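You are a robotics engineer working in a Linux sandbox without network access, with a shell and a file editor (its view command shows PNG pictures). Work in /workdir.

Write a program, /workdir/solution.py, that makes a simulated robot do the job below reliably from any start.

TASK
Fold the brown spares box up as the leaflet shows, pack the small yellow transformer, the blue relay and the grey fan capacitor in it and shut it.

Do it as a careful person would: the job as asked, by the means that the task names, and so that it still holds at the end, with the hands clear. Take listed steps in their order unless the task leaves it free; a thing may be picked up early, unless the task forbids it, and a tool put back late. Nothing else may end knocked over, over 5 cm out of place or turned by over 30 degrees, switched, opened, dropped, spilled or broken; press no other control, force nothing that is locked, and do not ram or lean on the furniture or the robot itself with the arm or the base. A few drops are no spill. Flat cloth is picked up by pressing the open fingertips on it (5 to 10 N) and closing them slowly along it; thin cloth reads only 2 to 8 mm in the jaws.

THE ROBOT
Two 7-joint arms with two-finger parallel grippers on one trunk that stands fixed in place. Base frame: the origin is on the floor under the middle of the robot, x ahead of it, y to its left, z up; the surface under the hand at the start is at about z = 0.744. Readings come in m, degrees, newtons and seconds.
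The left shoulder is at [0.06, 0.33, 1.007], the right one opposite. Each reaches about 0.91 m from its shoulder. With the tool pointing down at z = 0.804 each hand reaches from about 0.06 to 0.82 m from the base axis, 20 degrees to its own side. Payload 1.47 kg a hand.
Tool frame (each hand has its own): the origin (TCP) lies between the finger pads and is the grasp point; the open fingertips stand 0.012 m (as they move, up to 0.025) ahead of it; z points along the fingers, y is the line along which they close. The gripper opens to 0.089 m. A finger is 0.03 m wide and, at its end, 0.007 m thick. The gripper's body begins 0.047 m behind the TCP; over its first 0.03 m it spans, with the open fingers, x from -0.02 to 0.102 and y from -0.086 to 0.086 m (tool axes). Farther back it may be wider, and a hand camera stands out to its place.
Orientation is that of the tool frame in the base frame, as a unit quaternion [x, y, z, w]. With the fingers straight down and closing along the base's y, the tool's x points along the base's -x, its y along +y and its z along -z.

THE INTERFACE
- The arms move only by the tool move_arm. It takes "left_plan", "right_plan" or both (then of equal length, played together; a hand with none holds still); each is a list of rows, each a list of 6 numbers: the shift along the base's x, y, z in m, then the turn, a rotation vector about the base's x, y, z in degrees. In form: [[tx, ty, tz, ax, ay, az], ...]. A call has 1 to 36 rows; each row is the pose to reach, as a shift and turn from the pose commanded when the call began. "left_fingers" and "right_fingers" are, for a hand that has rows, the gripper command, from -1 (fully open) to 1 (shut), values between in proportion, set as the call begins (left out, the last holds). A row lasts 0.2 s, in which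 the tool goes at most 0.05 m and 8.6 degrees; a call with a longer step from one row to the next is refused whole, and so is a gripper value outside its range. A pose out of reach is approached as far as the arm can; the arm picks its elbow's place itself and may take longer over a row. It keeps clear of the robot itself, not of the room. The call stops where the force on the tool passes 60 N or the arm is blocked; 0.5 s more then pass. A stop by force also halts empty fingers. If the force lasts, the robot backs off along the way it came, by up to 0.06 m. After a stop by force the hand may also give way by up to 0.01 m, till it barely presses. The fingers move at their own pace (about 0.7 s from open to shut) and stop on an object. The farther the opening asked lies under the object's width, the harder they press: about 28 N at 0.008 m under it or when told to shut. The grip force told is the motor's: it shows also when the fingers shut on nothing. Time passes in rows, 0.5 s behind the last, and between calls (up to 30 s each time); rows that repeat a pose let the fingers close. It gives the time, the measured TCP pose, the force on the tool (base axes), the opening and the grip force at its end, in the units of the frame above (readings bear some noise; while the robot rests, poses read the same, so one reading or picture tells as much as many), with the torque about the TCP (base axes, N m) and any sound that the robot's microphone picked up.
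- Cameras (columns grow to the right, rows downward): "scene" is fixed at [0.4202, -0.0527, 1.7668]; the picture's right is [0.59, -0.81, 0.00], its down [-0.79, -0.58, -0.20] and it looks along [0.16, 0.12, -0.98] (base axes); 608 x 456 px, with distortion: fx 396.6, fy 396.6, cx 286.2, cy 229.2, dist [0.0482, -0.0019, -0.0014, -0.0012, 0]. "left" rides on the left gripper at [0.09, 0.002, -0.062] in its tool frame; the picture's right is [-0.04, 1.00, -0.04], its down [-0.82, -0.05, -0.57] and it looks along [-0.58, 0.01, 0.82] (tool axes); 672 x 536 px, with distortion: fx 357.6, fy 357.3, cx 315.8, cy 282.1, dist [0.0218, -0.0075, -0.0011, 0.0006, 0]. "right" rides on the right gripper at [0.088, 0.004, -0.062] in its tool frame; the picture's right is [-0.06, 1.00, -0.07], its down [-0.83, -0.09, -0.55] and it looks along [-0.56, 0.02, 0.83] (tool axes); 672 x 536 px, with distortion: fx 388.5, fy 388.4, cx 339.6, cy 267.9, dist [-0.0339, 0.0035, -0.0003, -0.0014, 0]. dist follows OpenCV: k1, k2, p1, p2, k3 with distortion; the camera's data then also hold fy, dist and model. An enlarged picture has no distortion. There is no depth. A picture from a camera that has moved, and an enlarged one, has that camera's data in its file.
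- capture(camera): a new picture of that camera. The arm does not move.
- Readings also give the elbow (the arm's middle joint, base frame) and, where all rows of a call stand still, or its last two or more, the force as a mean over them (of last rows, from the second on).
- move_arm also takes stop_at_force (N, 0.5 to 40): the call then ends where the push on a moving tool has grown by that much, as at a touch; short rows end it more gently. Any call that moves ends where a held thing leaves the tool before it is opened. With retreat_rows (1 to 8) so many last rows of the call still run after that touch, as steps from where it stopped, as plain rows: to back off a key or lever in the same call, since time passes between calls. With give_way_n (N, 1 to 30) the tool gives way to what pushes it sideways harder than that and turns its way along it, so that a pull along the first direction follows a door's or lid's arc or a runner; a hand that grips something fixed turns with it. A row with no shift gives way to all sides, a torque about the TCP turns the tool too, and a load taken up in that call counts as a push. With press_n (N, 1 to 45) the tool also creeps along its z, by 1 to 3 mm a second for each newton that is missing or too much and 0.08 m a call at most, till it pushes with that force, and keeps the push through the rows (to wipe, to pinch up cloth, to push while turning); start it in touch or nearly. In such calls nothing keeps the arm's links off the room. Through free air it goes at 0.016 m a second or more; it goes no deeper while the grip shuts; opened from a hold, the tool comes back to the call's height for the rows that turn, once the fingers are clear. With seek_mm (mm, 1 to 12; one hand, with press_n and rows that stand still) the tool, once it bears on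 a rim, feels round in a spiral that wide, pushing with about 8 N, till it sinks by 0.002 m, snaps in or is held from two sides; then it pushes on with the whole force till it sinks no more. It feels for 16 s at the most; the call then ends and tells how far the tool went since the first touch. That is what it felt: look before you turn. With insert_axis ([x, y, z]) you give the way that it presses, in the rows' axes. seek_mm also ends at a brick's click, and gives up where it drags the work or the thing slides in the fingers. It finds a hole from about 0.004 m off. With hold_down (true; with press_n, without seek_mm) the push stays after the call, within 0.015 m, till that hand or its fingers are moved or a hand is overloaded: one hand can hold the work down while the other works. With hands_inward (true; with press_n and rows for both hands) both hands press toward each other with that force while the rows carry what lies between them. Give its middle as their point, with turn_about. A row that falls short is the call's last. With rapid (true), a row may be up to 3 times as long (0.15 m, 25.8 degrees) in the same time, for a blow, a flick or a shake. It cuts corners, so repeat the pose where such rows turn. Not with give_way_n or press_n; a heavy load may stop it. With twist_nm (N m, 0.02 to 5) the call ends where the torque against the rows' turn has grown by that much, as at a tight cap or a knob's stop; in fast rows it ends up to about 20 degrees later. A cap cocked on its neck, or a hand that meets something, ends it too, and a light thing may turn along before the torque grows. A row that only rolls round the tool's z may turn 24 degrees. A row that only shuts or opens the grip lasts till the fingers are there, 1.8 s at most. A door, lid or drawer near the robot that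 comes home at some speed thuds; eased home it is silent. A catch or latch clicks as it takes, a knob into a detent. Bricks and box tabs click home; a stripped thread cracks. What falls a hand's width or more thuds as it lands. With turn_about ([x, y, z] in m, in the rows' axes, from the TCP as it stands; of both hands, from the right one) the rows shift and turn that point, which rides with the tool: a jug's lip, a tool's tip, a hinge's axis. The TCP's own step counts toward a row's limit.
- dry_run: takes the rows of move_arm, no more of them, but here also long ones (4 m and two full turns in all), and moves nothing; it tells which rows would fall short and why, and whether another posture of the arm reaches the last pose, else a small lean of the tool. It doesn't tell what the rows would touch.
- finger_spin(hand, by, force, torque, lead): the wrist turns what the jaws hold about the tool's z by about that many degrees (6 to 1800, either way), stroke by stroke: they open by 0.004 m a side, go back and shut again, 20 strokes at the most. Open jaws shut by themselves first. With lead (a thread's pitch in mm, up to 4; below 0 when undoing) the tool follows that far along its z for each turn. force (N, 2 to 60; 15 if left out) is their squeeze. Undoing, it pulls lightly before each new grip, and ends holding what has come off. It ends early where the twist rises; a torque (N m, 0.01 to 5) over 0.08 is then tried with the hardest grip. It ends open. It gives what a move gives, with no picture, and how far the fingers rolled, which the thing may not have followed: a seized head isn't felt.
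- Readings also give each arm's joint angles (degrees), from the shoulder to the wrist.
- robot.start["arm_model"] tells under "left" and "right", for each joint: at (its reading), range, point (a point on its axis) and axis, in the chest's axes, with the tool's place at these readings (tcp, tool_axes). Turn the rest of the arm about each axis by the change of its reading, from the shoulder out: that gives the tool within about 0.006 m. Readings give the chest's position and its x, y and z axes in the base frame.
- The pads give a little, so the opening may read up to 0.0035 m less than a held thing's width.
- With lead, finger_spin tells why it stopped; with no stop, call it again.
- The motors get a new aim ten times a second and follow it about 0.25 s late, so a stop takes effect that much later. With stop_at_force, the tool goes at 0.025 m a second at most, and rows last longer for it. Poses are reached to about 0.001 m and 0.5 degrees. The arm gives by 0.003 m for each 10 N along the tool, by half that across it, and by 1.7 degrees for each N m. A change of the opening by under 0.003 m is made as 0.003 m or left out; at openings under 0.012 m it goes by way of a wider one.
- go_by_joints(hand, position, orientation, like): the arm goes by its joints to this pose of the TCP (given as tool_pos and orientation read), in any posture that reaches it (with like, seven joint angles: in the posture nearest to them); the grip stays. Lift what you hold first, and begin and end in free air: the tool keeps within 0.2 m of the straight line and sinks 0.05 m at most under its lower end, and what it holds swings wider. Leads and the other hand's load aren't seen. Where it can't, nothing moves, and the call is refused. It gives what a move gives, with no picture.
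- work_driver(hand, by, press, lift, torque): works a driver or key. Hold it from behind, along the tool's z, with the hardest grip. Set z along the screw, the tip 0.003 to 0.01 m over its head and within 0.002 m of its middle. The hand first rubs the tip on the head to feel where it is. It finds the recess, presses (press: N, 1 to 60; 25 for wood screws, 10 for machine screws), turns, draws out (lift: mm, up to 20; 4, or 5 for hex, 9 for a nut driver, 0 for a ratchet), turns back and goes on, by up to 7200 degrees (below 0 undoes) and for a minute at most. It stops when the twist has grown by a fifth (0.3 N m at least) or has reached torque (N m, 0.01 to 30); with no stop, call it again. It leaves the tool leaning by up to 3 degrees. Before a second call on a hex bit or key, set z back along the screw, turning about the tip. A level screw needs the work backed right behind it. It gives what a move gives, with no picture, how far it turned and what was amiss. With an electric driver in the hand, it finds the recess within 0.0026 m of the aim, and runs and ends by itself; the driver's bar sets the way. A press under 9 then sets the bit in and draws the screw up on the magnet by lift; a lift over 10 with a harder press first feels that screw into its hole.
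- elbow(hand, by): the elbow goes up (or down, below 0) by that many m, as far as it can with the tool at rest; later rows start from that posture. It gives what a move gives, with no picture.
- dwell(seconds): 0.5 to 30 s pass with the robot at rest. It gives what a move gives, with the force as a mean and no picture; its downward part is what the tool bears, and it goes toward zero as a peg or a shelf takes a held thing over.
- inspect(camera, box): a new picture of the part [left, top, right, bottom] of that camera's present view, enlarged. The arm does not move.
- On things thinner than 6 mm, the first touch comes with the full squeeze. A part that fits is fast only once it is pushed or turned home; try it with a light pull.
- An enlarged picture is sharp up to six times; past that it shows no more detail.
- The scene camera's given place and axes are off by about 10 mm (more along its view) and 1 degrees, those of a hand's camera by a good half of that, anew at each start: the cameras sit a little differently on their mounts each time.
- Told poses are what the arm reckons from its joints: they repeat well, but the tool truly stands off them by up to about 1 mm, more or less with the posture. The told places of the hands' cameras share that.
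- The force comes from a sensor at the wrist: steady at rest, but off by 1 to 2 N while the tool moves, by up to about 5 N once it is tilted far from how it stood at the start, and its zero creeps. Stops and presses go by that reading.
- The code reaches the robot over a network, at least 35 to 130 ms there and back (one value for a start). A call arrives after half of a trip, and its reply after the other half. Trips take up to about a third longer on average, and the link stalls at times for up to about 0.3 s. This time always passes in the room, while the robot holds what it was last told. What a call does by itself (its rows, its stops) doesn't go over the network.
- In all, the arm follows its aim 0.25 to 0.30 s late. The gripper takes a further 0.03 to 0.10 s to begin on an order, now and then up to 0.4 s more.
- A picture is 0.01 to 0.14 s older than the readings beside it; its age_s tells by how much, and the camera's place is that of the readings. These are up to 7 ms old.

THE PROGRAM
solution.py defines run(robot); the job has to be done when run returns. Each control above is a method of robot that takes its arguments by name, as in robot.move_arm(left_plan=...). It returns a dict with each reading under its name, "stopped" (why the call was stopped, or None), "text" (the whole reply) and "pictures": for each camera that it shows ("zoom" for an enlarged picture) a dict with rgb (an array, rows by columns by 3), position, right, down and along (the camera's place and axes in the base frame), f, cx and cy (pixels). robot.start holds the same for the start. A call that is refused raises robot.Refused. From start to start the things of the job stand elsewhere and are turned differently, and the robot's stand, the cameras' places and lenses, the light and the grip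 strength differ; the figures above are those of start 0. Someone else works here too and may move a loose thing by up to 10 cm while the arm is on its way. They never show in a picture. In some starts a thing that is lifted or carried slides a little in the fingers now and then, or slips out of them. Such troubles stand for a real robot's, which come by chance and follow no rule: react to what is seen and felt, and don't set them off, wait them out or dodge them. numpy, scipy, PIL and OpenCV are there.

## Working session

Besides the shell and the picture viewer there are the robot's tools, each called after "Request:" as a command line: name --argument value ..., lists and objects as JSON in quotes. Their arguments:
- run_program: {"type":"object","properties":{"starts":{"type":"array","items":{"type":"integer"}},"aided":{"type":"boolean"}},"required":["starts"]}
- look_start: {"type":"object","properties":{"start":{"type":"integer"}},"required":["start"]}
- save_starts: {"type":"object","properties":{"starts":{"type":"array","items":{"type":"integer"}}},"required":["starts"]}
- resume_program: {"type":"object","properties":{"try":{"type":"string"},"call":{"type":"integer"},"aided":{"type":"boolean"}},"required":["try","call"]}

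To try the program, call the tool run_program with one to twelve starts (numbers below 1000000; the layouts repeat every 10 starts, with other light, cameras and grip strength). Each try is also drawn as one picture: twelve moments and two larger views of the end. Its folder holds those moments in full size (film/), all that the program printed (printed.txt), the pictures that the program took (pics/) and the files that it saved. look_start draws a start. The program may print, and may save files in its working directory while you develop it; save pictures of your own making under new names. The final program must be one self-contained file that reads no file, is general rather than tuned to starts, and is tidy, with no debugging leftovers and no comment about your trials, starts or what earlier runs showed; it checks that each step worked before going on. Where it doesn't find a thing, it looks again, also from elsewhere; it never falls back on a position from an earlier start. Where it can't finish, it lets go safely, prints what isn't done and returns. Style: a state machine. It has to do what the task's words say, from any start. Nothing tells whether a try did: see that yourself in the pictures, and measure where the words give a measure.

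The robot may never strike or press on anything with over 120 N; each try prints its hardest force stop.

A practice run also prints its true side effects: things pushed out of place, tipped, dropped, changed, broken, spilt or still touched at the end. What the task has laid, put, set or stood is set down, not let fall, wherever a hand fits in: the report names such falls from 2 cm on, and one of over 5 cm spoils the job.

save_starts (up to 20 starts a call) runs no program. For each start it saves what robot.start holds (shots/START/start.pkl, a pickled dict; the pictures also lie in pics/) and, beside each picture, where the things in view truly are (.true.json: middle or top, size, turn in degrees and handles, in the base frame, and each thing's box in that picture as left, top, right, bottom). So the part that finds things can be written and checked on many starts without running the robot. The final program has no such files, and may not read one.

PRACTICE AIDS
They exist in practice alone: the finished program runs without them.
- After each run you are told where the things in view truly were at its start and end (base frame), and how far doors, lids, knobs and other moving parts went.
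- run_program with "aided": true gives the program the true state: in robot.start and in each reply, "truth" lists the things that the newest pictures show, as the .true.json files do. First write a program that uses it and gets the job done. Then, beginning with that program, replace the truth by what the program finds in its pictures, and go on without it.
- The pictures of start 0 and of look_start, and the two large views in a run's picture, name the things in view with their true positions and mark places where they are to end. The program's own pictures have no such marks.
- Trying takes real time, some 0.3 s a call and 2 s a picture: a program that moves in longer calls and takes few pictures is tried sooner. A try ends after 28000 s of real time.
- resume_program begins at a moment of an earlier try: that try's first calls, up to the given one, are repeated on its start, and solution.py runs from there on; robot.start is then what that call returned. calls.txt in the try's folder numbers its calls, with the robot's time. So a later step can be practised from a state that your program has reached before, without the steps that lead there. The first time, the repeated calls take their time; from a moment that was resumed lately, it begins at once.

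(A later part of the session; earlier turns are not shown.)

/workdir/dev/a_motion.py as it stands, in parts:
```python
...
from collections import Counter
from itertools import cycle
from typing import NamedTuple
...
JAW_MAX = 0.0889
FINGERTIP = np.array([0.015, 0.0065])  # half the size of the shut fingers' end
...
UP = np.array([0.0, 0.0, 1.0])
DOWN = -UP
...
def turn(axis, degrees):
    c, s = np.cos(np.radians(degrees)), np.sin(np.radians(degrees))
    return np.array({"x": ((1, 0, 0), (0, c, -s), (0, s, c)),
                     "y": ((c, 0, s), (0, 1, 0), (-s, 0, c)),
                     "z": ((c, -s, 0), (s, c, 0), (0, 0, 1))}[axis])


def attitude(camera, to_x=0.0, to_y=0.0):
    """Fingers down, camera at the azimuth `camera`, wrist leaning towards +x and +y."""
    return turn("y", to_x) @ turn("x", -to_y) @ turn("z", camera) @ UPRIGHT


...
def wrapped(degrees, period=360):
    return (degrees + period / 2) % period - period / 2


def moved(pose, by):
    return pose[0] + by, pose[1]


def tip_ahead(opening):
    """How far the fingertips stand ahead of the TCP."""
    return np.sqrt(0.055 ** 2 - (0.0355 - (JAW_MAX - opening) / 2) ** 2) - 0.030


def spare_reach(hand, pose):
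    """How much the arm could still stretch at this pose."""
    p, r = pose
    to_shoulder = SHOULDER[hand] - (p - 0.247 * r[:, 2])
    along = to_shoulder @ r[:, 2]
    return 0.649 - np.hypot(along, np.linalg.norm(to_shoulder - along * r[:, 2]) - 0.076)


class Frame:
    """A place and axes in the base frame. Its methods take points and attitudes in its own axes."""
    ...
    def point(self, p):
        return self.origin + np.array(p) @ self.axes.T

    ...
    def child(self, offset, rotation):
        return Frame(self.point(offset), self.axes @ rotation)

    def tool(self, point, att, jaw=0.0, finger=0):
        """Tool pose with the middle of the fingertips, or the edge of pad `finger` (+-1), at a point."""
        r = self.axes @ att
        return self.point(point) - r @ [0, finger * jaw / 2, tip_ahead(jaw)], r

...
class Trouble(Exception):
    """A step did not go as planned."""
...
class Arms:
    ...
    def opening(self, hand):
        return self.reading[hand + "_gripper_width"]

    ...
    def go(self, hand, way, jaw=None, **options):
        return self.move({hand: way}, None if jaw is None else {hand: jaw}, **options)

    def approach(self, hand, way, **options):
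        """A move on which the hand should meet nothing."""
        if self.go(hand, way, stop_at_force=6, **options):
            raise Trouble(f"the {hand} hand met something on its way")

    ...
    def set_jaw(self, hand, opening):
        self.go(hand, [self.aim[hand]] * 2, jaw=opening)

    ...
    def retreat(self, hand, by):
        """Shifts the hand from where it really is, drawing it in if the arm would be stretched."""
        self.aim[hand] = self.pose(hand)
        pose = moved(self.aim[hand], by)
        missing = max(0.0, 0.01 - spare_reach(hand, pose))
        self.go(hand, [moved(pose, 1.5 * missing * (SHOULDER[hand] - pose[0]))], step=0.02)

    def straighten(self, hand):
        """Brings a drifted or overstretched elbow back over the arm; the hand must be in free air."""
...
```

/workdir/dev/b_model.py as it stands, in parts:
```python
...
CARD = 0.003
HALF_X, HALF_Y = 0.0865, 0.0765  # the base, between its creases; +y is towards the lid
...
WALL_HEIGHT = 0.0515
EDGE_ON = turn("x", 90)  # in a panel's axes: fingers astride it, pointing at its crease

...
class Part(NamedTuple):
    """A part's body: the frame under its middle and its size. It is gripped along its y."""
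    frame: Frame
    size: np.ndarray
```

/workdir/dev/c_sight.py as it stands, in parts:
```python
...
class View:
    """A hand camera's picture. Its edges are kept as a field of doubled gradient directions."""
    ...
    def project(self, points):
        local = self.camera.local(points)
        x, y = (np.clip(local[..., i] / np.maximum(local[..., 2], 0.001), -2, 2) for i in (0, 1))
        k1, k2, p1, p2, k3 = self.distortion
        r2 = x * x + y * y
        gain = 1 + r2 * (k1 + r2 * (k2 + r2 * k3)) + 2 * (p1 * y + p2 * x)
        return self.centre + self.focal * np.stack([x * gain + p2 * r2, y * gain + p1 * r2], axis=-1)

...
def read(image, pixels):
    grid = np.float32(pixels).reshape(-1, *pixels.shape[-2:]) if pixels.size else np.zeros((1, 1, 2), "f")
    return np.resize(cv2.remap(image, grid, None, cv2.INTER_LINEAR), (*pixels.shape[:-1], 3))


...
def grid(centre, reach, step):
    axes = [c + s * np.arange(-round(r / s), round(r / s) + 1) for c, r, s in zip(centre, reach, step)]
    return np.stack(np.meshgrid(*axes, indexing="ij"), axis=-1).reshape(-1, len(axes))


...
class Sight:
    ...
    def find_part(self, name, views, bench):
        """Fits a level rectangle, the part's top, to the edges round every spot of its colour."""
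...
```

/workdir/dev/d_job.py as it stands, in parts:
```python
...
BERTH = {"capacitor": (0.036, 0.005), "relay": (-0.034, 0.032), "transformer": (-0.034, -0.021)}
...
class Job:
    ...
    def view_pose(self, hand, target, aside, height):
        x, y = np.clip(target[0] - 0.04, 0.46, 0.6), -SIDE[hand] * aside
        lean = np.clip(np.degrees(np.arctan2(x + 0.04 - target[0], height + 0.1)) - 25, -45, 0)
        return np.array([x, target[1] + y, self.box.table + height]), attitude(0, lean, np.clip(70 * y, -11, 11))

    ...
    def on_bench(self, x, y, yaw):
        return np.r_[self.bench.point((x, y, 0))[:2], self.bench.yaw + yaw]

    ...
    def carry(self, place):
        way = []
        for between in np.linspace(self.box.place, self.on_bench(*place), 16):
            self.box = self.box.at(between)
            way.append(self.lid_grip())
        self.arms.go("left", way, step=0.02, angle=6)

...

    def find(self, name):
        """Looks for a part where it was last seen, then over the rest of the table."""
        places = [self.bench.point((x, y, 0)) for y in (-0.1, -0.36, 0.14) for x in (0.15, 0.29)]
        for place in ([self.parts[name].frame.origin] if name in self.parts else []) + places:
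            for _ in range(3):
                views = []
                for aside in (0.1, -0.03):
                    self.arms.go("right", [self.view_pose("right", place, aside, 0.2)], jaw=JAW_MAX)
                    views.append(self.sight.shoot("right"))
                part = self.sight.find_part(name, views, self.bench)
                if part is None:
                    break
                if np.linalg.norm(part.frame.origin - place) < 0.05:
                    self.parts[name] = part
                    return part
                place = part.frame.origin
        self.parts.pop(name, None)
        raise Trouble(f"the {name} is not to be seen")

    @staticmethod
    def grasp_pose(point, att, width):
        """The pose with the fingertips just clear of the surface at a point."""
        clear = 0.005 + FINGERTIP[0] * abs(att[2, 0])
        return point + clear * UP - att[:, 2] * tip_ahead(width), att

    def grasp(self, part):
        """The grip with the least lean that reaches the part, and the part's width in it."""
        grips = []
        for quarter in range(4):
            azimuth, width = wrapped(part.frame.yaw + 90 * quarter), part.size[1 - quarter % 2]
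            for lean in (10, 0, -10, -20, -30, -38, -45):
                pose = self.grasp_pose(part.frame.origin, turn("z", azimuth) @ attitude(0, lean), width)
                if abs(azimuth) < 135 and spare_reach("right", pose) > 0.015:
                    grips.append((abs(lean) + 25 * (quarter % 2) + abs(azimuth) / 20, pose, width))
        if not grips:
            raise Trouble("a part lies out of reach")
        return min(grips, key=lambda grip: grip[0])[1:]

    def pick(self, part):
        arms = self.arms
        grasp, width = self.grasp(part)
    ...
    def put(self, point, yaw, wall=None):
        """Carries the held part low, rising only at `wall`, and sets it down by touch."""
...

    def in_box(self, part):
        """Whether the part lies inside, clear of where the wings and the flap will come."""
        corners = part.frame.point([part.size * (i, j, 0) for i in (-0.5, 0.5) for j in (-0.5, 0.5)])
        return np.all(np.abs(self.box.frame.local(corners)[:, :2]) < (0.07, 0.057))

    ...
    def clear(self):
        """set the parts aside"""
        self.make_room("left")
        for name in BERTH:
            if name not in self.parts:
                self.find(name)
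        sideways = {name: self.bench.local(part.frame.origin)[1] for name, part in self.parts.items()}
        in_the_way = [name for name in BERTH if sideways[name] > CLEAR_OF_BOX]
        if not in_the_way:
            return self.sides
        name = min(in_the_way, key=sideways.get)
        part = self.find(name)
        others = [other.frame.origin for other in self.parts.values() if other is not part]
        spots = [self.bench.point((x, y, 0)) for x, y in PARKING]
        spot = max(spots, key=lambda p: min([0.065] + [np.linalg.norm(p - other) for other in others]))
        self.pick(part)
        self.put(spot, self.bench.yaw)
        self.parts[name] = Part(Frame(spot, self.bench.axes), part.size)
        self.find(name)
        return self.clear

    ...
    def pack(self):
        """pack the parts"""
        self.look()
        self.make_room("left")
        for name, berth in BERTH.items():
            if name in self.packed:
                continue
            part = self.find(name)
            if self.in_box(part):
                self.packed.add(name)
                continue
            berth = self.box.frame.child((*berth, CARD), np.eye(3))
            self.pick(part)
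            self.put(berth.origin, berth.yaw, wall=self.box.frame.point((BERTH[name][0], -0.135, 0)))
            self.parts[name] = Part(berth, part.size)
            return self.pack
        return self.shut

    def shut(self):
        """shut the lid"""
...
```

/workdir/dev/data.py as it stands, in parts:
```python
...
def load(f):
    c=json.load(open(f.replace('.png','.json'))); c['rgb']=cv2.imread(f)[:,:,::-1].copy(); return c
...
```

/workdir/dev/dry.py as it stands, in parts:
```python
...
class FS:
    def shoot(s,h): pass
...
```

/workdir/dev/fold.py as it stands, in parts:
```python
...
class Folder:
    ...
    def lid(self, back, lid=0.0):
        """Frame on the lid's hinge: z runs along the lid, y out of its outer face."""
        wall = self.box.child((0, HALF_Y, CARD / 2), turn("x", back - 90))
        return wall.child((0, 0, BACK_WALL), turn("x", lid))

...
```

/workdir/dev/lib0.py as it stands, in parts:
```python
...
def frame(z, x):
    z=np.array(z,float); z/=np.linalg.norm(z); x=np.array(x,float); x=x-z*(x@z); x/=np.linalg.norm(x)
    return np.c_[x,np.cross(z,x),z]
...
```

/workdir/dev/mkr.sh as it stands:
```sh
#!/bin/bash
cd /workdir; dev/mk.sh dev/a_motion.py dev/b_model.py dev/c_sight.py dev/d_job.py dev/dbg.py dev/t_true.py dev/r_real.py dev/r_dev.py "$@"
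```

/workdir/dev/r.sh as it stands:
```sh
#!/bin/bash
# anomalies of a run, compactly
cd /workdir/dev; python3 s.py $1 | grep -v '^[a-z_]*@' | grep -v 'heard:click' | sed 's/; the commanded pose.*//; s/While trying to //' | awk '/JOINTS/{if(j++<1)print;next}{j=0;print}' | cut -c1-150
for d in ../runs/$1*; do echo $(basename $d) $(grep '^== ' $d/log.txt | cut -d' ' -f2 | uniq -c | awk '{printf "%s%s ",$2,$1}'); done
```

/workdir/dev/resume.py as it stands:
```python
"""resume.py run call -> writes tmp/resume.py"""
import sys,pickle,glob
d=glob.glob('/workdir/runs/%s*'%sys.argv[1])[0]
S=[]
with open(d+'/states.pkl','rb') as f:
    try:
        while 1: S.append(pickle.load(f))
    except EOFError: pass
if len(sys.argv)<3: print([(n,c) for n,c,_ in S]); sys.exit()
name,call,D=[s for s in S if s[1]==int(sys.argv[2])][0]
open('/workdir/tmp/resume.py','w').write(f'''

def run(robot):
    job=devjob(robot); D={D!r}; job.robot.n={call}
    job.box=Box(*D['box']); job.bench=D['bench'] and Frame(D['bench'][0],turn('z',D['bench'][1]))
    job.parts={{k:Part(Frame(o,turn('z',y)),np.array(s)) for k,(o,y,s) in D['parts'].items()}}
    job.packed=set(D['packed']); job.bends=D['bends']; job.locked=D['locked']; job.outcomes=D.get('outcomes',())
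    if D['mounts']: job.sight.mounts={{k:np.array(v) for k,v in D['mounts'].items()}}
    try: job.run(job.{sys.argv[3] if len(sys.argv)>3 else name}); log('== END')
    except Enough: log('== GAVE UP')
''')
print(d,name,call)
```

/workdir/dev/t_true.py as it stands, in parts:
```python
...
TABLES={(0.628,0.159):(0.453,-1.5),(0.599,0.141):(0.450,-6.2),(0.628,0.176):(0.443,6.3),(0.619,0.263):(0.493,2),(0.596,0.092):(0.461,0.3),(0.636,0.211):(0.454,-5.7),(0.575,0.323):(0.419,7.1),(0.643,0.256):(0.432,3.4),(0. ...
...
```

Request:
run_program --starts '[2,4,13,22]' --aided true

```text
start 2: the program ran to its end; ended at 923 s after 465 calls; force stops 0; side effects: none; picture: runs/058_start2/film.png
truly, at the start (base frame, m): brown spares box middle [0.628, 0.176, 0.737], turned -23.0 degrees; small yellow transformer middle [0.787, 0.007, 0.747], turned 86.0 degrees; brown spares box inside top [0.629, 0.178, 0.738], turned -23.0 degrees; blue relay middle [0.537, -0.033, 0.746], turned -90.0 degrees; grey fan capacitor middle [0.654, -0.077, 0.745], turned 99.0 degrees; brown spares box left front ear middle [0.486, 0.125, 0.737], turned to -0.0 degrees (shut 90.0, open 0.0); brown spares box left side middle [0.526, 0.22, 0.737], turned to 0.0 degrees (shut 90.0, open 0.0); brown spares box left back ear middle [0.566, 0.312, 0.737], turned to 0.0 degrees (shut 90.0, open 0.0); brown spares box front wall middle [0.589, 0.083, 0.737], turned to -0.0 degrees (shut 90.0, open 0.0); brown spares box wall top middle [0.578, 0.058, 0.737], turned to -0.0 degrees (shut 90.0, open 0.0); brown spares box inner wall middle [0.567, 0.033, 0.737], turned to 0.0 degrees (shut 90.0, open 0.0); brown spares box back wall middle [0.668, 0.269, 0.737],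 turned to -0.0 degrees (shut 90.0, open 0.0); brown spares box left lid wing middle [0.614, 0.399, 0.737], turned to 0.0 degrees (shut 90.0, open 0.0)
truly, at the end (base frame, m): brown spares box middle [0.547, 0.018, 0.737], turned 6.0 degrees; brown spares box inside top [0.547, 0.02, 0.738], turned 6.0 degrees; brown spares box wall top middle [0.555, -0.055, 0.785], turned to 84.3 degrees (shut 90.0, open 0.0); brown spares box lid flap middle [0.554, -0.047, 0.764], turned to 86.6 degrees (shut 90.0, open 0.0); brown spares box front wall middle [0.555, -0.058, 0.761], turned to 89.4 degrees (shut 90.0, open 0.0); brown spares box inner wall middle [0.554, -0.051, 0.762], turned to 94.8 degrees (shut 90.0, open 0.0); brown spares box lid middle [0.547, 0.025, 0.784], turned to 93.1 degrees (shut 90.0, open 0.0); brown spares box left lid wing middle [0.467, 0.014, 0.766], turned to 96.4 degrees (shut 90.0, open 0.0); brown spares box left side middle [0.461, 0.009, 0.761], turned to 90.1 degrees (shut 90.0, open 0.0); brown spares box back wall middle [0.539, 0.095, 0.761], turned to 87.4 degrees (shut 90.0, open 0.0); brown spares box right lid wing middle [0.627, 0.03, 0.766], turned to 95.9 degrees (shut 90.0, open 0.0); brown spares box right side middle [0.633, 0.027, 0.761], turned to 91.2 degrees (shut 90.0, open 0.0)
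truly, parts that move: brown spares box left front ear turns from 90 (shut) to 0 (open) degrees: -0 at the start, -73.5 to 153.8 on the way, 89.6 at the end; brown spares box left side turns from 90 (shut) to 0 (open) degrees: 0 at the start, 0 to 159.7 on the way, 90.1 at the end; brown spares box left back ear turns from 90 (shut) to 0 (open) degrees: 0 at the start, -74.8 to 158 on the way, 89.4 at the end; brown spares box front wall turns from 90 (shut) to 0 (open) degrees: -0 at the start, -1.9 to 90.6 on the way, 89.4 at the end; brown spares box wall top turns from 90 (shut) to 0 (open) degrees: -0 at the start, -0 to 98.2 on the way, 84.3 at the end; brown spares box inner wall turns from 90 (shut) to 0 (open) degrees: 0 at the start, 0 to 109.3 on the way, 94.8 at the end; brown spares box back wall turns from 90 (shut) to 0 (open) degrees: -0 at the start, -1.1 to 90.5 on the way, 87.4 at the end; brown spares box left lid wing turns from 90 (shut) to 0 (open) degrees: 0 at the start, -0.2 to 165.1 on the way, 96.4 at the end

start 4: the program ran to its end; ended at 889 s after 461 calls; force stops 0; side effects: none; picture: runs/058_start4/film.png
truly, at the start (base frame, m): brown spares box middle [0.596, 0.092, 0.748], turned -48.0 degrees; small yellow transformer middle [0.779, -0.122, 0.757], turned -68.0 degrees; brown spares box inside top [0.597, 0.093, 0.749], turned -48.0 degrees; blue relay middle [0.617, -0.178, 0.757], turned 161.0 degrees; grey fan capacitor middle [0.707, -0.16, 0.756], turned -54.0 degrees; brown spares box left front ear middle [0.446, 0.106, 0.748], turned to -0.0 degrees (shut 90.0, open 0.0); brown spares box left side middle [0.522, 0.174, 0.748], turned to 0.0 degrees (shut 90.0, open 0.0); brown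 spares box front wall middle [0.521, 0.025, 0.748], turned to -0.0 degrees (shut 90.0, open 0.0); brown spares box wall top middle [0.5, 0.006, 0.748], turned to -0.0 degrees (shut 90.0, open 0.0); brown spares box inner wall middle [0.48, -0.011, 0.748], turned to -0.0 degrees (shut 90.0, open 0.0); brown spares box left back ear middle [0.597, 0.241, 0.748], turned to 0.0 degrees (shut 90.0, open 0.0); brown spares box back wall middle [0.671, 0.159, 0.748], turned to -0.0 degrees (shut 90.0, open 0.0); brown spares box right front ear middle [0.593, -0.059, 0.748], turned to -0.0 degrees (shut 90.0, open 0.0); brown spares box right side middle [0.669, 0.009, 0.748], turned to 0.0 degrees (shut 90.0, open 0.0); brown spares box left lid wing middle [0.678, 0.299, 0.748], turned to 0.0 degrees (shut 90.0, open 0.0); brown spares box right back ear middle [0.744, 0.076, 0.748], turned to 0.0 degrees (shut 90.0, open 0.0)
truly, at the end (base frame, m): brown spares box middle [0.567, 0.008, 0.748], turned -1.0 degrees; brown spares box inside top [0.567, 0.009, 0.749], turned -1.0 degrees; brown spares box wall top middle [0.566, -0.066, 0.796], turned to 84.9 degrees (shut 90.0, open 0.0); brown spares box lid flap middle [0.566, -0.058, 0.777], turned to 87.3 degrees (shut 90.0, open 0.0); brown spares box front wall middle [0.566, -0.069, 0.772], turned to 89.4 degrees (shut 90.0, open 0.0); brown spares box inner wall middle [0.566, -0.062, 0.773], turned to 94.2 degrees (shut 90.0, open 0.0); brown spares box lid middle [0.567, 0.015, 0.796], turned to 92.2 degrees (shut 90.0, open 0.0); brown spares box left lid wing middle [0.487, 0.013, 0.778], turned to 96.4 degrees (shut 90.0, open 0.0); brown spares box left side middle [0.481, 0.009, 0.772], turned to 90.2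 degrees (shut 90.0, open 0.0); brown spares box back wall middle [0.568, 0.085, 0.772], turned to 87.4 degrees (shut 90.0, open 0.0); brown spares box right lid wing middle [0.648, 0.011, 0.778], turned to 94.3 degrees (shut 90.0, open 0.0); brown spares box right side middle [0.653, 0.007, 0.772], turned to 91.5 degrees (shut 90.0, open 0.0); blue plug middle [0.528, 0.594, 0.752], turned 41.0 degrees
truly, parts that move: brown spares box left front ear turns from 90 (shut) to 0 (open) degrees: -0 at the start, -71.9 to 154.2 on the way, 89.6 at the end; brown spares box left side turns from 90 (shut) to 0 (open) degrees: 0 at the start, 0 to 159.3 on the way, 90.2 at the end; brown spares box front wall turns from 90 (shut) to 0 (open) degrees: -0 at the start, -1.5 to 90.6 on the way, 89.4 at the end; brown spares box wall top turns from 90 (shut) to 0 (open) degrees: -0 at the start, -0 to 98.2 on the way, 84.9 at the end; brown spares box inner wall turns from 90 (shut) to 0 (open) degrees: -0 at the start, -0 to 105.5 on the way, 94.2 at the end; brown spares box left back ear turns from 90 (shut) to 0 (open) degrees: 0 at the start, -73.4 to 156.5 on the way, 89.4 at the end; brown spares box back wall turns from 90 (shut) to 0 (open) degrees: -0 at the start, -1.2 to 90.5 on the way, 87.4 at the end; brown spares box right front ear turns from 90 (shut) to 0 (open) degrees: -0 at the start, -70.3 to 152.8 on the way, 89.6 at the end

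start 13: the program ran to its end; ended at 925 s after 460 calls; force stops 0; side effects: none; picture: runs/058_start13/film.png
truly, at the start (base frame, m): brown spares box middle [0.619, 0.263, 0.736], turned -31.0 degrees; small yellow transformer middle [0.651, -0.126, 0.746], turned 137.0 degrees; brown spares box inside top [0.619, 0.264, 0.738], turned -31.0 degrees; blue relay middle [0.805, -0.038, 0.746], turned 37.0 degrees; grey fan capacitor middle [0.724, -0.069, 0.745], turned -47.0 degrees; brown spares box left front ear middle [0.471, 0.233, 0.736], turned to -0.0 degrees (shut 90.0, open 0.0); brown spares box inner wall middle [0.538, 0.13, 0.736], turned to 0.0 degrees (shut 90.0, open 0.0); brown spares box wall top middle [0.552, 0.153, 0.736], turned to -0.0 degrees (shut 90.0, open 0.0); brown spares box front wall middle [0.566, 0.177, 0.736], turned to -0.0 degrees (shut 90.0, open 0.0); brown spares box left side middle [0.524, 0.32, 0.736], turned to -0.0 degrees (shut 90.0, open 0.0); brown spares box right front ear middle [0.66, 0.118, 0.736], turned to -0.0 degrees (shut 90.0, open 0.0); brown spares box left back ear middle [0.576, 0.406, 0.736], turned to 0.0 degrees (shut 90.0, open 0.0); brown spares box right side middle [0.713, 0.206, 0.736], turned to 0.0 degrees (shut 90.0, open 0.0)
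truly, at the end (base frame, m): brown spares box inside top [0.607, 0.01, 0.738], turned 4.0 degrees; brown spares box wall top middle [0.613, -0.065, 0.785], turned to 85.9 degrees (shut 90.0, open 0.0); brown spares box lid flap middle [0.612, -0.056, 0.763], turned to 86.3 degrees (shut 90.0, open 0.0); brown spares box front wall middle [0.613, -0.068, 0.761], turned to 89.4 degrees (shut 90.0, open 0.0); brown spares box inner wall middle [0.613, -0.061, 0.761], turned to 93.2 degrees (shut 90.0, open 0.0); brown spares box lid middle [0.607, 0.016, 0.783], turned to 93.4 degrees (shut 90.0, open 0.0); brown spares box left lid wing middle [0.528, 0.007, 0.765], turned to 97.0 degrees (shut 90.0, open 0.0); brown spares box left side middle [0.521, 0.002, 0.761], turned to 90.1 degrees (shut 90.0, open 0.0); brown spares box back wall middle [0.602, 0.086, 0.761], turned to 87.4 degrees (shut 90.0, open 0.0); brown spares box right lid wing middle [0.687, 0.019, 0.765], turned to 96.1 degrees (shut 90.0, open 0.0); brown spares box right side middle [0.693, 0.015, 0.761], turned to 91.4 degrees (shut 90.0, open 0.0)
truly, parts that move: brown spares box left front ear turns from 90 (shut) to 0 (open) degrees: -0 at the start, -72.4 to 154.1 on the way, 89.6 at the end; brown spares box inner wall turns from 90 (shut) to 0 (open) degrees: 0 at the start, 0 to 109.4 on the way, 93.2 at the end; brown spares box wall top turns from 90 (shut) to 0 (open) degrees: -0 at the start, -0 to 98.6 on the way, 85.9 at the end; brown spares box front wall turns from 90 (shut) to 0 (open) degrees: -0 at the start, -1.7 to 90.7 on the way, 89.4 at the end; brown spares box left side turns from 90 (shut) to 0 (open) degrees: -0 at the start, -0 to 159.3 on the way, 90.1 at the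 end; brown spares box right front ear turns from 90 (shut) to 0 (open) degrees: -0 at the start, -72.7 to 158.3 on the way, 89.6 at the end; brown spares box left back ear turns from 90 (shut) to 0 (open) degrees: 0 at the start, -73.3 to 158.9 on the way, 89.4 at the end; brown spares box right side turns from 90 (shut) to 0 (open) degrees: 0 at the start, 0 to 159.2 on the way, 91.4 at the end

start 22: the program ran to its end; ended at 1004 s after 513 calls; force stops 0; side effects: none; picture: runs/058_start22/film.png
truly, at the start (base frame, m): brown spares box middle [0.628, 0.176, 0.737], turned -23.0 degrees; small yellow transformer middle [0.787, 0.007, 0.747], turned 86.0 degrees; brown spares box inside top [0.629, 0.178, 0.738], turned -23.0 degrees; blue relay middle [0.537, -0.033, 0.746], turned -90.0 degrees; grey fan capacitor middle [0.654, -0.077, 0.745], turned 99.0 degrees; brown spares box left front ear middle [0.486, 0.125, 0.737], turned to -0.0 degrees (shut 90.0, open 0.0); brown spares box left side middle [0.526, 0.22, 0.737], turned to 0.0 degrees (shut 90.0, open 0.0); brown spares box front wall middle [0.589, 0.083, 0.737], turned to -0.0 degrees (shut 90.0, open 0.0); brown spares box left back ear middle [0.566, 0.312, 0.737], turned to 0.0 degrees (shut 90.0, open 0.0); brown spares box wall top middle [0.578, 0.058, 0.737], turned to -0.0 degrees (shut 90.0, open 0.0); brown spares box inner wall middle [0.567, 0.033, 0.737], turned to 0.0 degrees (shut 90.0, open 0.0); brown spares box back wall middle [0.668, 0.269, 0.737], turned to -0.0 degrees (shut 90.0, open 0.0); brown spares box left lid wing middle [0.614, 0.399, 0.737], turned to 0.0 degrees (shut 90.0, open 0.0); brown spares box right front ear middle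 [0.69, 0.038, 0.737], turned to -0.0 degrees (shut 90.0, open 0.0); brown spares box right side middle [0.73, 0.133, 0.737], turned to 0.0 degrees (shut 90.0, open 0.0); brown spares box lid middle [0.705, 0.357, 0.737], turned to 0.0 degrees (shut 90.0, open 0.0)
truly, at the end (base frame, m): brown spares box inside top [0.546, 0.019, 0.738], turned 5.0 degrees; brown spares box wall top middle [0.554, -0.056, 0.785], turned to 82.4 degrees (shut 90.0, open 0.0); brown spares box lid flap middle [0.553, -0.048, 0.765], turned to 86.8 degrees (shut 90.0, open 0.0); brown spares box inner wall middle [0.553, -0.052, 0.762], turned to 96.7 degrees (shut 90.0, open 0.0); brown spares box front wall middle [0.554, -0.059, 0.761], turned to 89.5 degrees (shut 90.0, open 0.0); brown spares box lid middle [0.546, 0.024, 0.784], turned to 92.8 degrees (shut 90.0, open 0.0); brown spares box left lid wing middle [0.466, 0.014, 0.766], turned to 94.2 degrees (shut 90.0, open 0.0); brown spares box left side middle [0.461, 0.009, 0.761], turned to 90.3 degrees (shut 90.0, open 0.0); brown spares box back wall middle [0.539, 0.095, 0.761], turned to 87.4 degrees (shut 90.0, open 0.0); brown spares box right lid wing middle [0.626, 0.029, 0.766], turned to 94.3 degrees (shut 90.0, open 0.0); brown spares box right side middle [0.632, 0.025, 0.761], turned to 91.2 degrees (shut 90.0, open 0.0)
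truly, parts that move: brown spares box left front ear turns from 90 (shut) to 0 (open) degrees: -0 at the start, -73 to 154.5 on the way, 89.6 at the end; brown spares box left side turns from 90 (shut) to 0 (open) degrees: 0 at the start, 0 to 159.5 on the way, 90.3 at the end; brown spares box front wall turns from 90 (shut) to 0 (open) degrees: -0 at the start, -1.9 to 90.7 on the way, 89.5 at the end; brown spares box left back ear turns from 90 (shut) to 0 (open) degrees: 0 at the start, -73.9 to 157.7 on the way, 89.4 at the end; brown spares box wall top turns from 90 (shut) to 0 (open) degrees: -0 at the start, -0 to 98 on the way, 82.4 at the end; brown spares box inner wall turns from 90 (shut) to 0 (open) degrees: 0 at the start, 0 to 109 on the way, 96.7 at the end; brown spares box back wall turns from 90 (shut) to 0 (open) degrees: -0 at the start, -1 to 90.6 on the way, 87.4 at the end; brown spares box left lid wing turns from 90 (shut) to 0 (open) degrees: 0 at the start, -0.4 to 162.1 on the way, 94.2 at the end
```

```bash
cd /workdir/dev; ./r.sh 058
```

```text
##### 058_start13 460 925.0 s capture
    SEE track v2 (569 88 4.0) err 2.7 1.6 1.0 agr 0.84 !!
    SEE track v2 (569 87 4.0) err 2.7 1.1 1.0 agr 0.84 !!
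    SEE track v1 (570 90 3.9) err 2.4 2.8 0.9 agr 0.70 !!
    SEE track v2 (606 15 3.4) err 2.9 0.6 0.4 agr 0.78 BW=40/40 RW=97/96 LW=102/97 !!
    SEE track v2 (606 15 3.4) err 2.9 0.6 0.4 agr 0.77 !!
    SEE track v2 (609 14 4.4) err 2.4 0.9 0.4 agr 0.79 FL=50/54 !!
    SEE track v2 (610 14 4.3) err 2.6 1.4 0.3 agr 0.77 !!
    SEE track v2 (610 14 4.3) err 2.6 1.3 0.3 agr 0.77 !!
    SEE track v2 (610 14 4.3) err 2.6 1.4 0.3 agr 0.77 !!
    SEE track v2 (610 14 4.3) err 2.6 1.4 0.3 agr 0.76 !!
END  
##### 058_start2 465 922.9 s capture
    SEE transformer NONE !!
    211 JOINTSr[ 146  -55 -122  141   82   16 -172]
END  
##### 058_start22 513 1003.6 s capture
    SEE transformer NONE !!
    PRINT set the parts aside: stopped in row 5 (right hand): the held thing left the tool
    PRINT set the parts aside: the fingers did not close on the part
    242 JOINTSr[ 138  -66 -116  142   80    5 -175]
    SEE track v2 (548 20 5.6) err -0.1 0.1 -0.4 agr 0.82 BW=41/41 RW=94/95 LW=100/95 !!
    PRINT pack the parts: stopped in row 17 (right hand): the held thing left the tool
    SEE capacitor NONE !!
END  
##### 058_start4 461 888.9 s capture
    SEE transformer NONE !!
END  
058_start13 survey1 clear4 sides5 ears3 front_wall2 roll5 back_wall2 wings2 flap2 pack4 shut2 END1
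058_start2 survey1 clear4 sides5 ears3 front_wall2 roll5 back_wall2 wings2 flap2 pack4 shut2 END1
058_start22 survey1 clear6 sides5 ears3 front_wall2 roll5 back_wall2 wings2 flap2 pack5 shut2 END1
058_start4 survey1 clear4 sides5 ears3 front_wall2 roll5 back_wall2 wings2 flap2 pack4 shut2 END1
```

```bash
cd /workdir/dev; grep -n -B12 -A25 "SEE capacitor NONE" ../runs/058_start22/log.txt | cut -c1-130 | grep -E "SEE|PRINT|STOP|=="; sed -n '/^20[3-9] /p;/^21[0-3] /p' ../runs/058_start2/log.txt | cut -c1-140; cat joints.py
```

```text
501-== pack at call 419
506-SEE track v2 (547 19 5.3) err -0.1 0.2 -0.7 agr 0.82 
512:SEE capacitor NONE !!
517-SEE capacitor (596 -114 13) size 31 49 19 err -4.2 0.4 1 
523-438 moveR t867 Gr49.9/21N STOP row 13 (right hand): the force on the tool changed by as much as was 
526-== pack at call 440
531-SEE track v2 (547 19 5.3) err -0.0 0.2 -0.7 agr 0.79 
537-SEE capacitor (584 27 6) size 32 50 21 err -4.7 -0.3 -0 
203 moveLR t393
204 capt t-1
205 capt t-1
206 moveL t396
207 moveL t399
208 moveL t400
209 moveL t401 Fl(-6.1,2.8,14.0)
210 capt t-1
211 moveR t406 box(433,103,737)y-81t0 Fl(-5.9,2.6,14.9) JOINTSr[ 146  -55 -122  141   82   16 -172]
212 moveR t410 LFE90 RFE90 FW90 box(438,103,737)y-80t0 Fl(0.9,2.1,13.8) Fr(-4.7,-2.7,-1.3)
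213 dwel t415 Fl(0.8,2.2,14.3) Fr(-4.3,-2.8,-1.3)
import pickle,sys,numpy as np
np.set_printoptions(precision=2,suppress=True,linewidth=200)
f=open(sys.argv[1]+'/calls.pkl','rb'); h=sys.argv[2]; i=0; last=None
while True:
    try: n,kw,r=pickle.load(f)
    except EOFError: break
    i+=1
    if h+'_joint angles' in r:
        q=np.array(r[h+'_joint angles'])
        if last is None or abs(q-last).max()>float(sys.argv[3]): print(i,q.round().astype(int),np.array(r[h+'_tool_pos']),np.array(r[h+'_elbow'])); last=q
```

View /workdir/runs/058_start22/film.png

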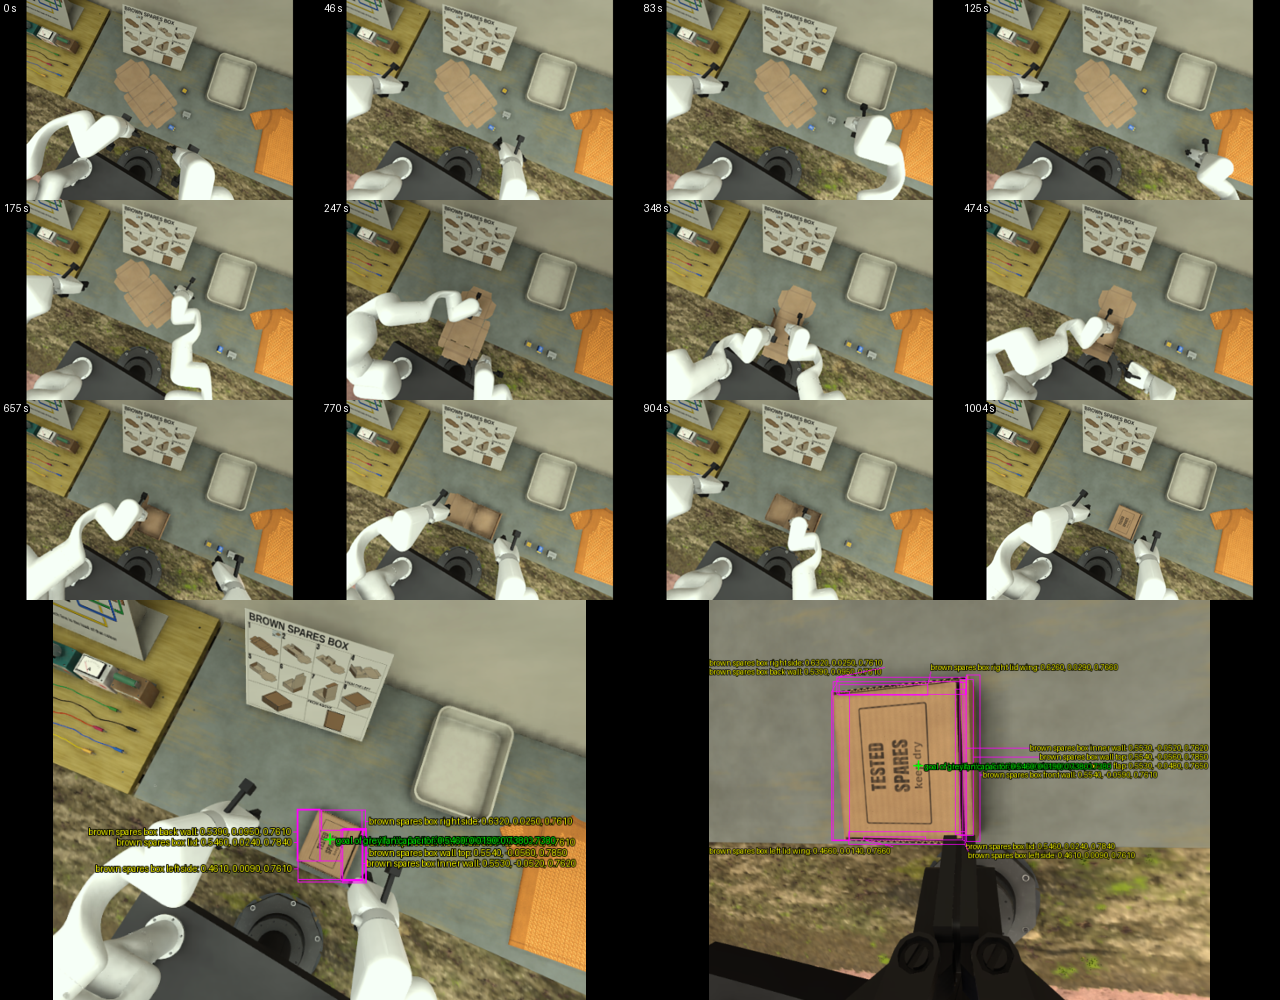

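```bash
cd /workdir/dev; cp d_job.py ../tmp/d_job_058.py; python3 - <<'EOF'
s=open('d_job.py').read()
def rep(a,b,n=1):
    global s
    assert s.count(a)>=1,a
    s=s.replace(a,b)
old=s[s.index('    def find(self, name):'):s.index('    def in_box(self')]
rep(old,'''    def find(self, name):
        """Looks for a part where it was last seen, then over the rest of the table, and notes the others."""
        places = [self.bench.point((x, y, 0)) for y in (-0.1, 0.05, -0.36, 0.14) for x in (0.15, 0.29)]
        for place in ([self.parts[name].frame.origin] if name in self.parts else []) + places:
            for _ in range(3):
                views = []
                for aside in (0.1, -0.03):
                    self.arms.go("right", [self.view_pose("right", place, aside, 0.21)], jaw=JAW_MAX)
                    views.append(self.sight.shoot("right"))
                seen = {other: part for other in BERTH if (part := self.sight.find_part(other, views, self.bench))}
                self.parts.update(seen)
                if name not in seen:
                    break
                if np.linalg.norm(seen[name].frame.origin - place) < 0.05:
                    return seen[name]
                place = seen[name].frame.origin
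        self.parts.pop(name, None)
        raise Trouble(f"the {name} is not to be seen")

    def crowding(self, part, points):
        """How many of the points lie in a wall of the tray or in a part other than this one."""
        local = self.box.frame.local(points)
        outside = (np.abs(local[:, :2]) - (HALF_X, HALF_Y)).max(axis=1)
        hit = (-0.011 < outside) & (outside < 0.005) & (local[:, 2] < WALL_HEIGHT) & self.locked
        for other in self.parts.values():
            if other is not part:
                hit |= (np.abs(other.frame.local(points)) < other.size * (0.5, 0.5, 1) + (PINS, 0.003, 0)).all(axis=1)
        return hit.sum()

    def choose_grip(self, part):
        """The most upright and central grip that is in reach and has room for the fingers."""
        grips = []
        for quarter, lean, aside, play in product(range(4), (0, 10, -10, -20, -30, -38, -45), (0, -0.008, 0.008),
                                                  (0.022, 0.012)):
            heading, width = turn("z", 90 * quarter), part.size[0] + PINS if quarter % 2 else part.size[1]
            tips = heading @ (aside, 0, 0.006 + FINGERTIP[0] * abs(np.sin(np.radians(lean))))
            grip = Grip(tips, heading @ attitude(0, lean), width)
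            pose, azimuth = part.frame.tool(*grip), abs(wrapped(part.frame.yaw + 90 * quarter))
            if azimuth < 135 and spare_reach("right", pose) > 0.015:
                cost = abs(lean) + 25 * (quarter % 2) + azimuth / 20 + 1000 * (abs(aside) - play)
                grips.append((cost + 20 * self.crowding(part, Frame(*pose).point(fingers(width + play))), grip, play))
        if not grips:
            raise Trouble("a part lies out of reach")
        return min(grips, key=lambda grip: grip[0])[1:]

    def pick(self, part):
        arms = self.arms
        grip, play = self.choose_grip(part)
        pose = part.frame.tool(*grip)
        arms.straighten("right")
        arms.go("right", [moved(pose, 0.07 * UP - 0.04 * pose[1][:, 2]), moved(pose, 0.055 * UP)], jaw=grip.width + play)
        arms.approach("right", [pose])
        arms.set_jaw("right", 0)
        if not 0.015 < arms.opening("right") < grip.width + 0.012:
            arms.set_jaw("right", grip.width + play)
            raise Trouble("the fingers did not close on the part")
        self.loaded = True
        return grip

    def transfer(self, name, goal):
        """Carries a part low, rising only near the tray, and sets it down by touch on the frame `goal`."""
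        arms, part = self.arms, self.parts[name]
        grip = self.pick(part)
        if (goal.axes @ grip.attitude)[0, 0] < 0:
            goal = goal.child((0, 0, 0), turn("z", 180))
        (start, _), down = arms.aim["right"], goal.tool(*grip)
        way = []
        for share in np.linspace(0, 1, 13):
            spot = start + share * (down[0] - start)
            near = self.locked and np.abs(self.box.frame.local(spot)[:2]).max() < 0.155
            turned = turn("z", (1 - share) * (Frame(*arms.aim["right"]).yaw - Frame(*down).yaw))
            way.append((spot + (0.06 if near else 0.03) * UP, turned @ down[1]))
        arms.go("right", way[:1], step=0.015, carrying=True)
        arms.go("right", way[1:] + [moved(down, 0.03 * UP)], step=0.025, angle=6, carrying=True)
        if not arms.go("right", [moved(down, 0.012 * DOWN)], step=0.003, stop_at_force=3, carrying=True):
            raise Trouble("the part did not come to rest")
        arms.set_jaw("right", arms.opening("right") + 0.009)
        self.loaded = False
        self.parts[name] = Part(goal, part.size)
        arms.retreat("right", 0.08 * UP)

''')
rep('''        self.pick(part)
        self.put(spot, self.bench.yaw)
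        self.parts[name] = Part(Frame(spot, self.bench.axes), part.size)
''','''        self.transfer(name, Frame(spot, self.bench.axes))
''')
old=s[s.index('            if name in self.packed:\n'):s.index('        return self.shut\n\n    def shut')]
rep(old,'''            if not self.in_box(self.find(name)) or name not in self.packed:
                self.packed.discard(name)
                self.transfer(name, self.box.frame.child((*berth, CARD), np.eye(3)))
                self.packed.add(name)
                return self.pack
''')
rep('''        way = []
        for between in np.linspace(self.box.place, self.on_bench(*place), 16):
''','''        """Slides the box along by its lid. The yaw is there to suit the wrists, so it is the robot's own."""
        way = []
        for between in np.linspace(self.box.place, self.on_bench(*place) - (0, 0, self.bench.yaw), 16):
''')
open('d_job.py','w').write(s)
s=open('a_motion.py').read()
rep("from itertools import cycle","from itertools import cycle, product")
rep('''def spare_reach(''','''def fingers(opening):
    """Points all over the two fingers, which thicken towards their roots, in the tool's axes."""
    return np.array([(x, side * (opening / 2 + share * (0.007 + 0.45 * up)), tip_ahead(opening) - up)
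                     for x, side, share, up in product((-0.015, 0, 0.015), (-1, 1), (0, 0.5, 1), (0, 0.012, 0.04))])


def spare_reach(''')
open('a_motion.py','w').write(s)
s=open('b_model.py').read()
rep('''EDGE_ON =''','''PINS = 0.008  # how far terminals may stand out of a part's body, along its x
EDGE_ON =''')
rep("It is gripped along its y.","It is best gripped along its y.")
s+='''

class Grip(NamedTuple):
    """Where the fingertips stand on a part, in its axes."""
    tips: np.ndarray
    attitude: np.ndarray
    width: float
'''
open('b_model.py','w').write(s)
EOF
cat > ../tmp/q.py <<'EOF'
exec(open('/workdir/dev/data.py').read())
out=[]
for n in range(20):
    f=glob.glob('/workdir/shots/%d/pics/*scene.png'%n)[0]; v=View(load(f),'s',{'s':np.zeros(6)}); x,a=list(TABLES.values())[n%10]; B=Frame((x,0,0.742),turn('z',a))
    G=grid((0.09,-0.5,0),(0.05,0.25,0),(0.005,0.005,1)); c=read(v.colour,v.project(B.point(G))); w=c[:,1]-np.median(c[G[:,1]>-0.35,1])
    out.append(round(float(G[w>0.55,1].max()),3) if (w>0.55).any() else None)
print(out[:10]); print(out[10:])
EOF
python3 ../tmp/q.py; python3 resume.py 058_start2
```

```text
[-0.7, -0.595, None, None, None, None, None, None, None, None]
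[None, -0.605, None, None, None, None, -0.46, None, None, -0.605]
[('survey', 0), ('clear', 13), ('clear', 58), ('clear', 76), ('clear', 93), ('sides', 94), ('sides', 106), ('sides', 121), ('sides', 136), ('sides', 150), ('ears', 153), ('ears', 176), ('ears', 199), ('front_wall', 202), ('front_wall', 216), ('roll', 219), ('roll', 229), ('roll', 243), ('roll', 272), ('roll', 282), ('back_wall', 285), ('back_wall', 300), ('wings', 303), ('wings', 354), ('flap', 358), ('flap', 370), ('pack', 374), ('pack', 392), ('pack', 414), ('pack', 436), ('shut', 445), ('shut', 462)]
```

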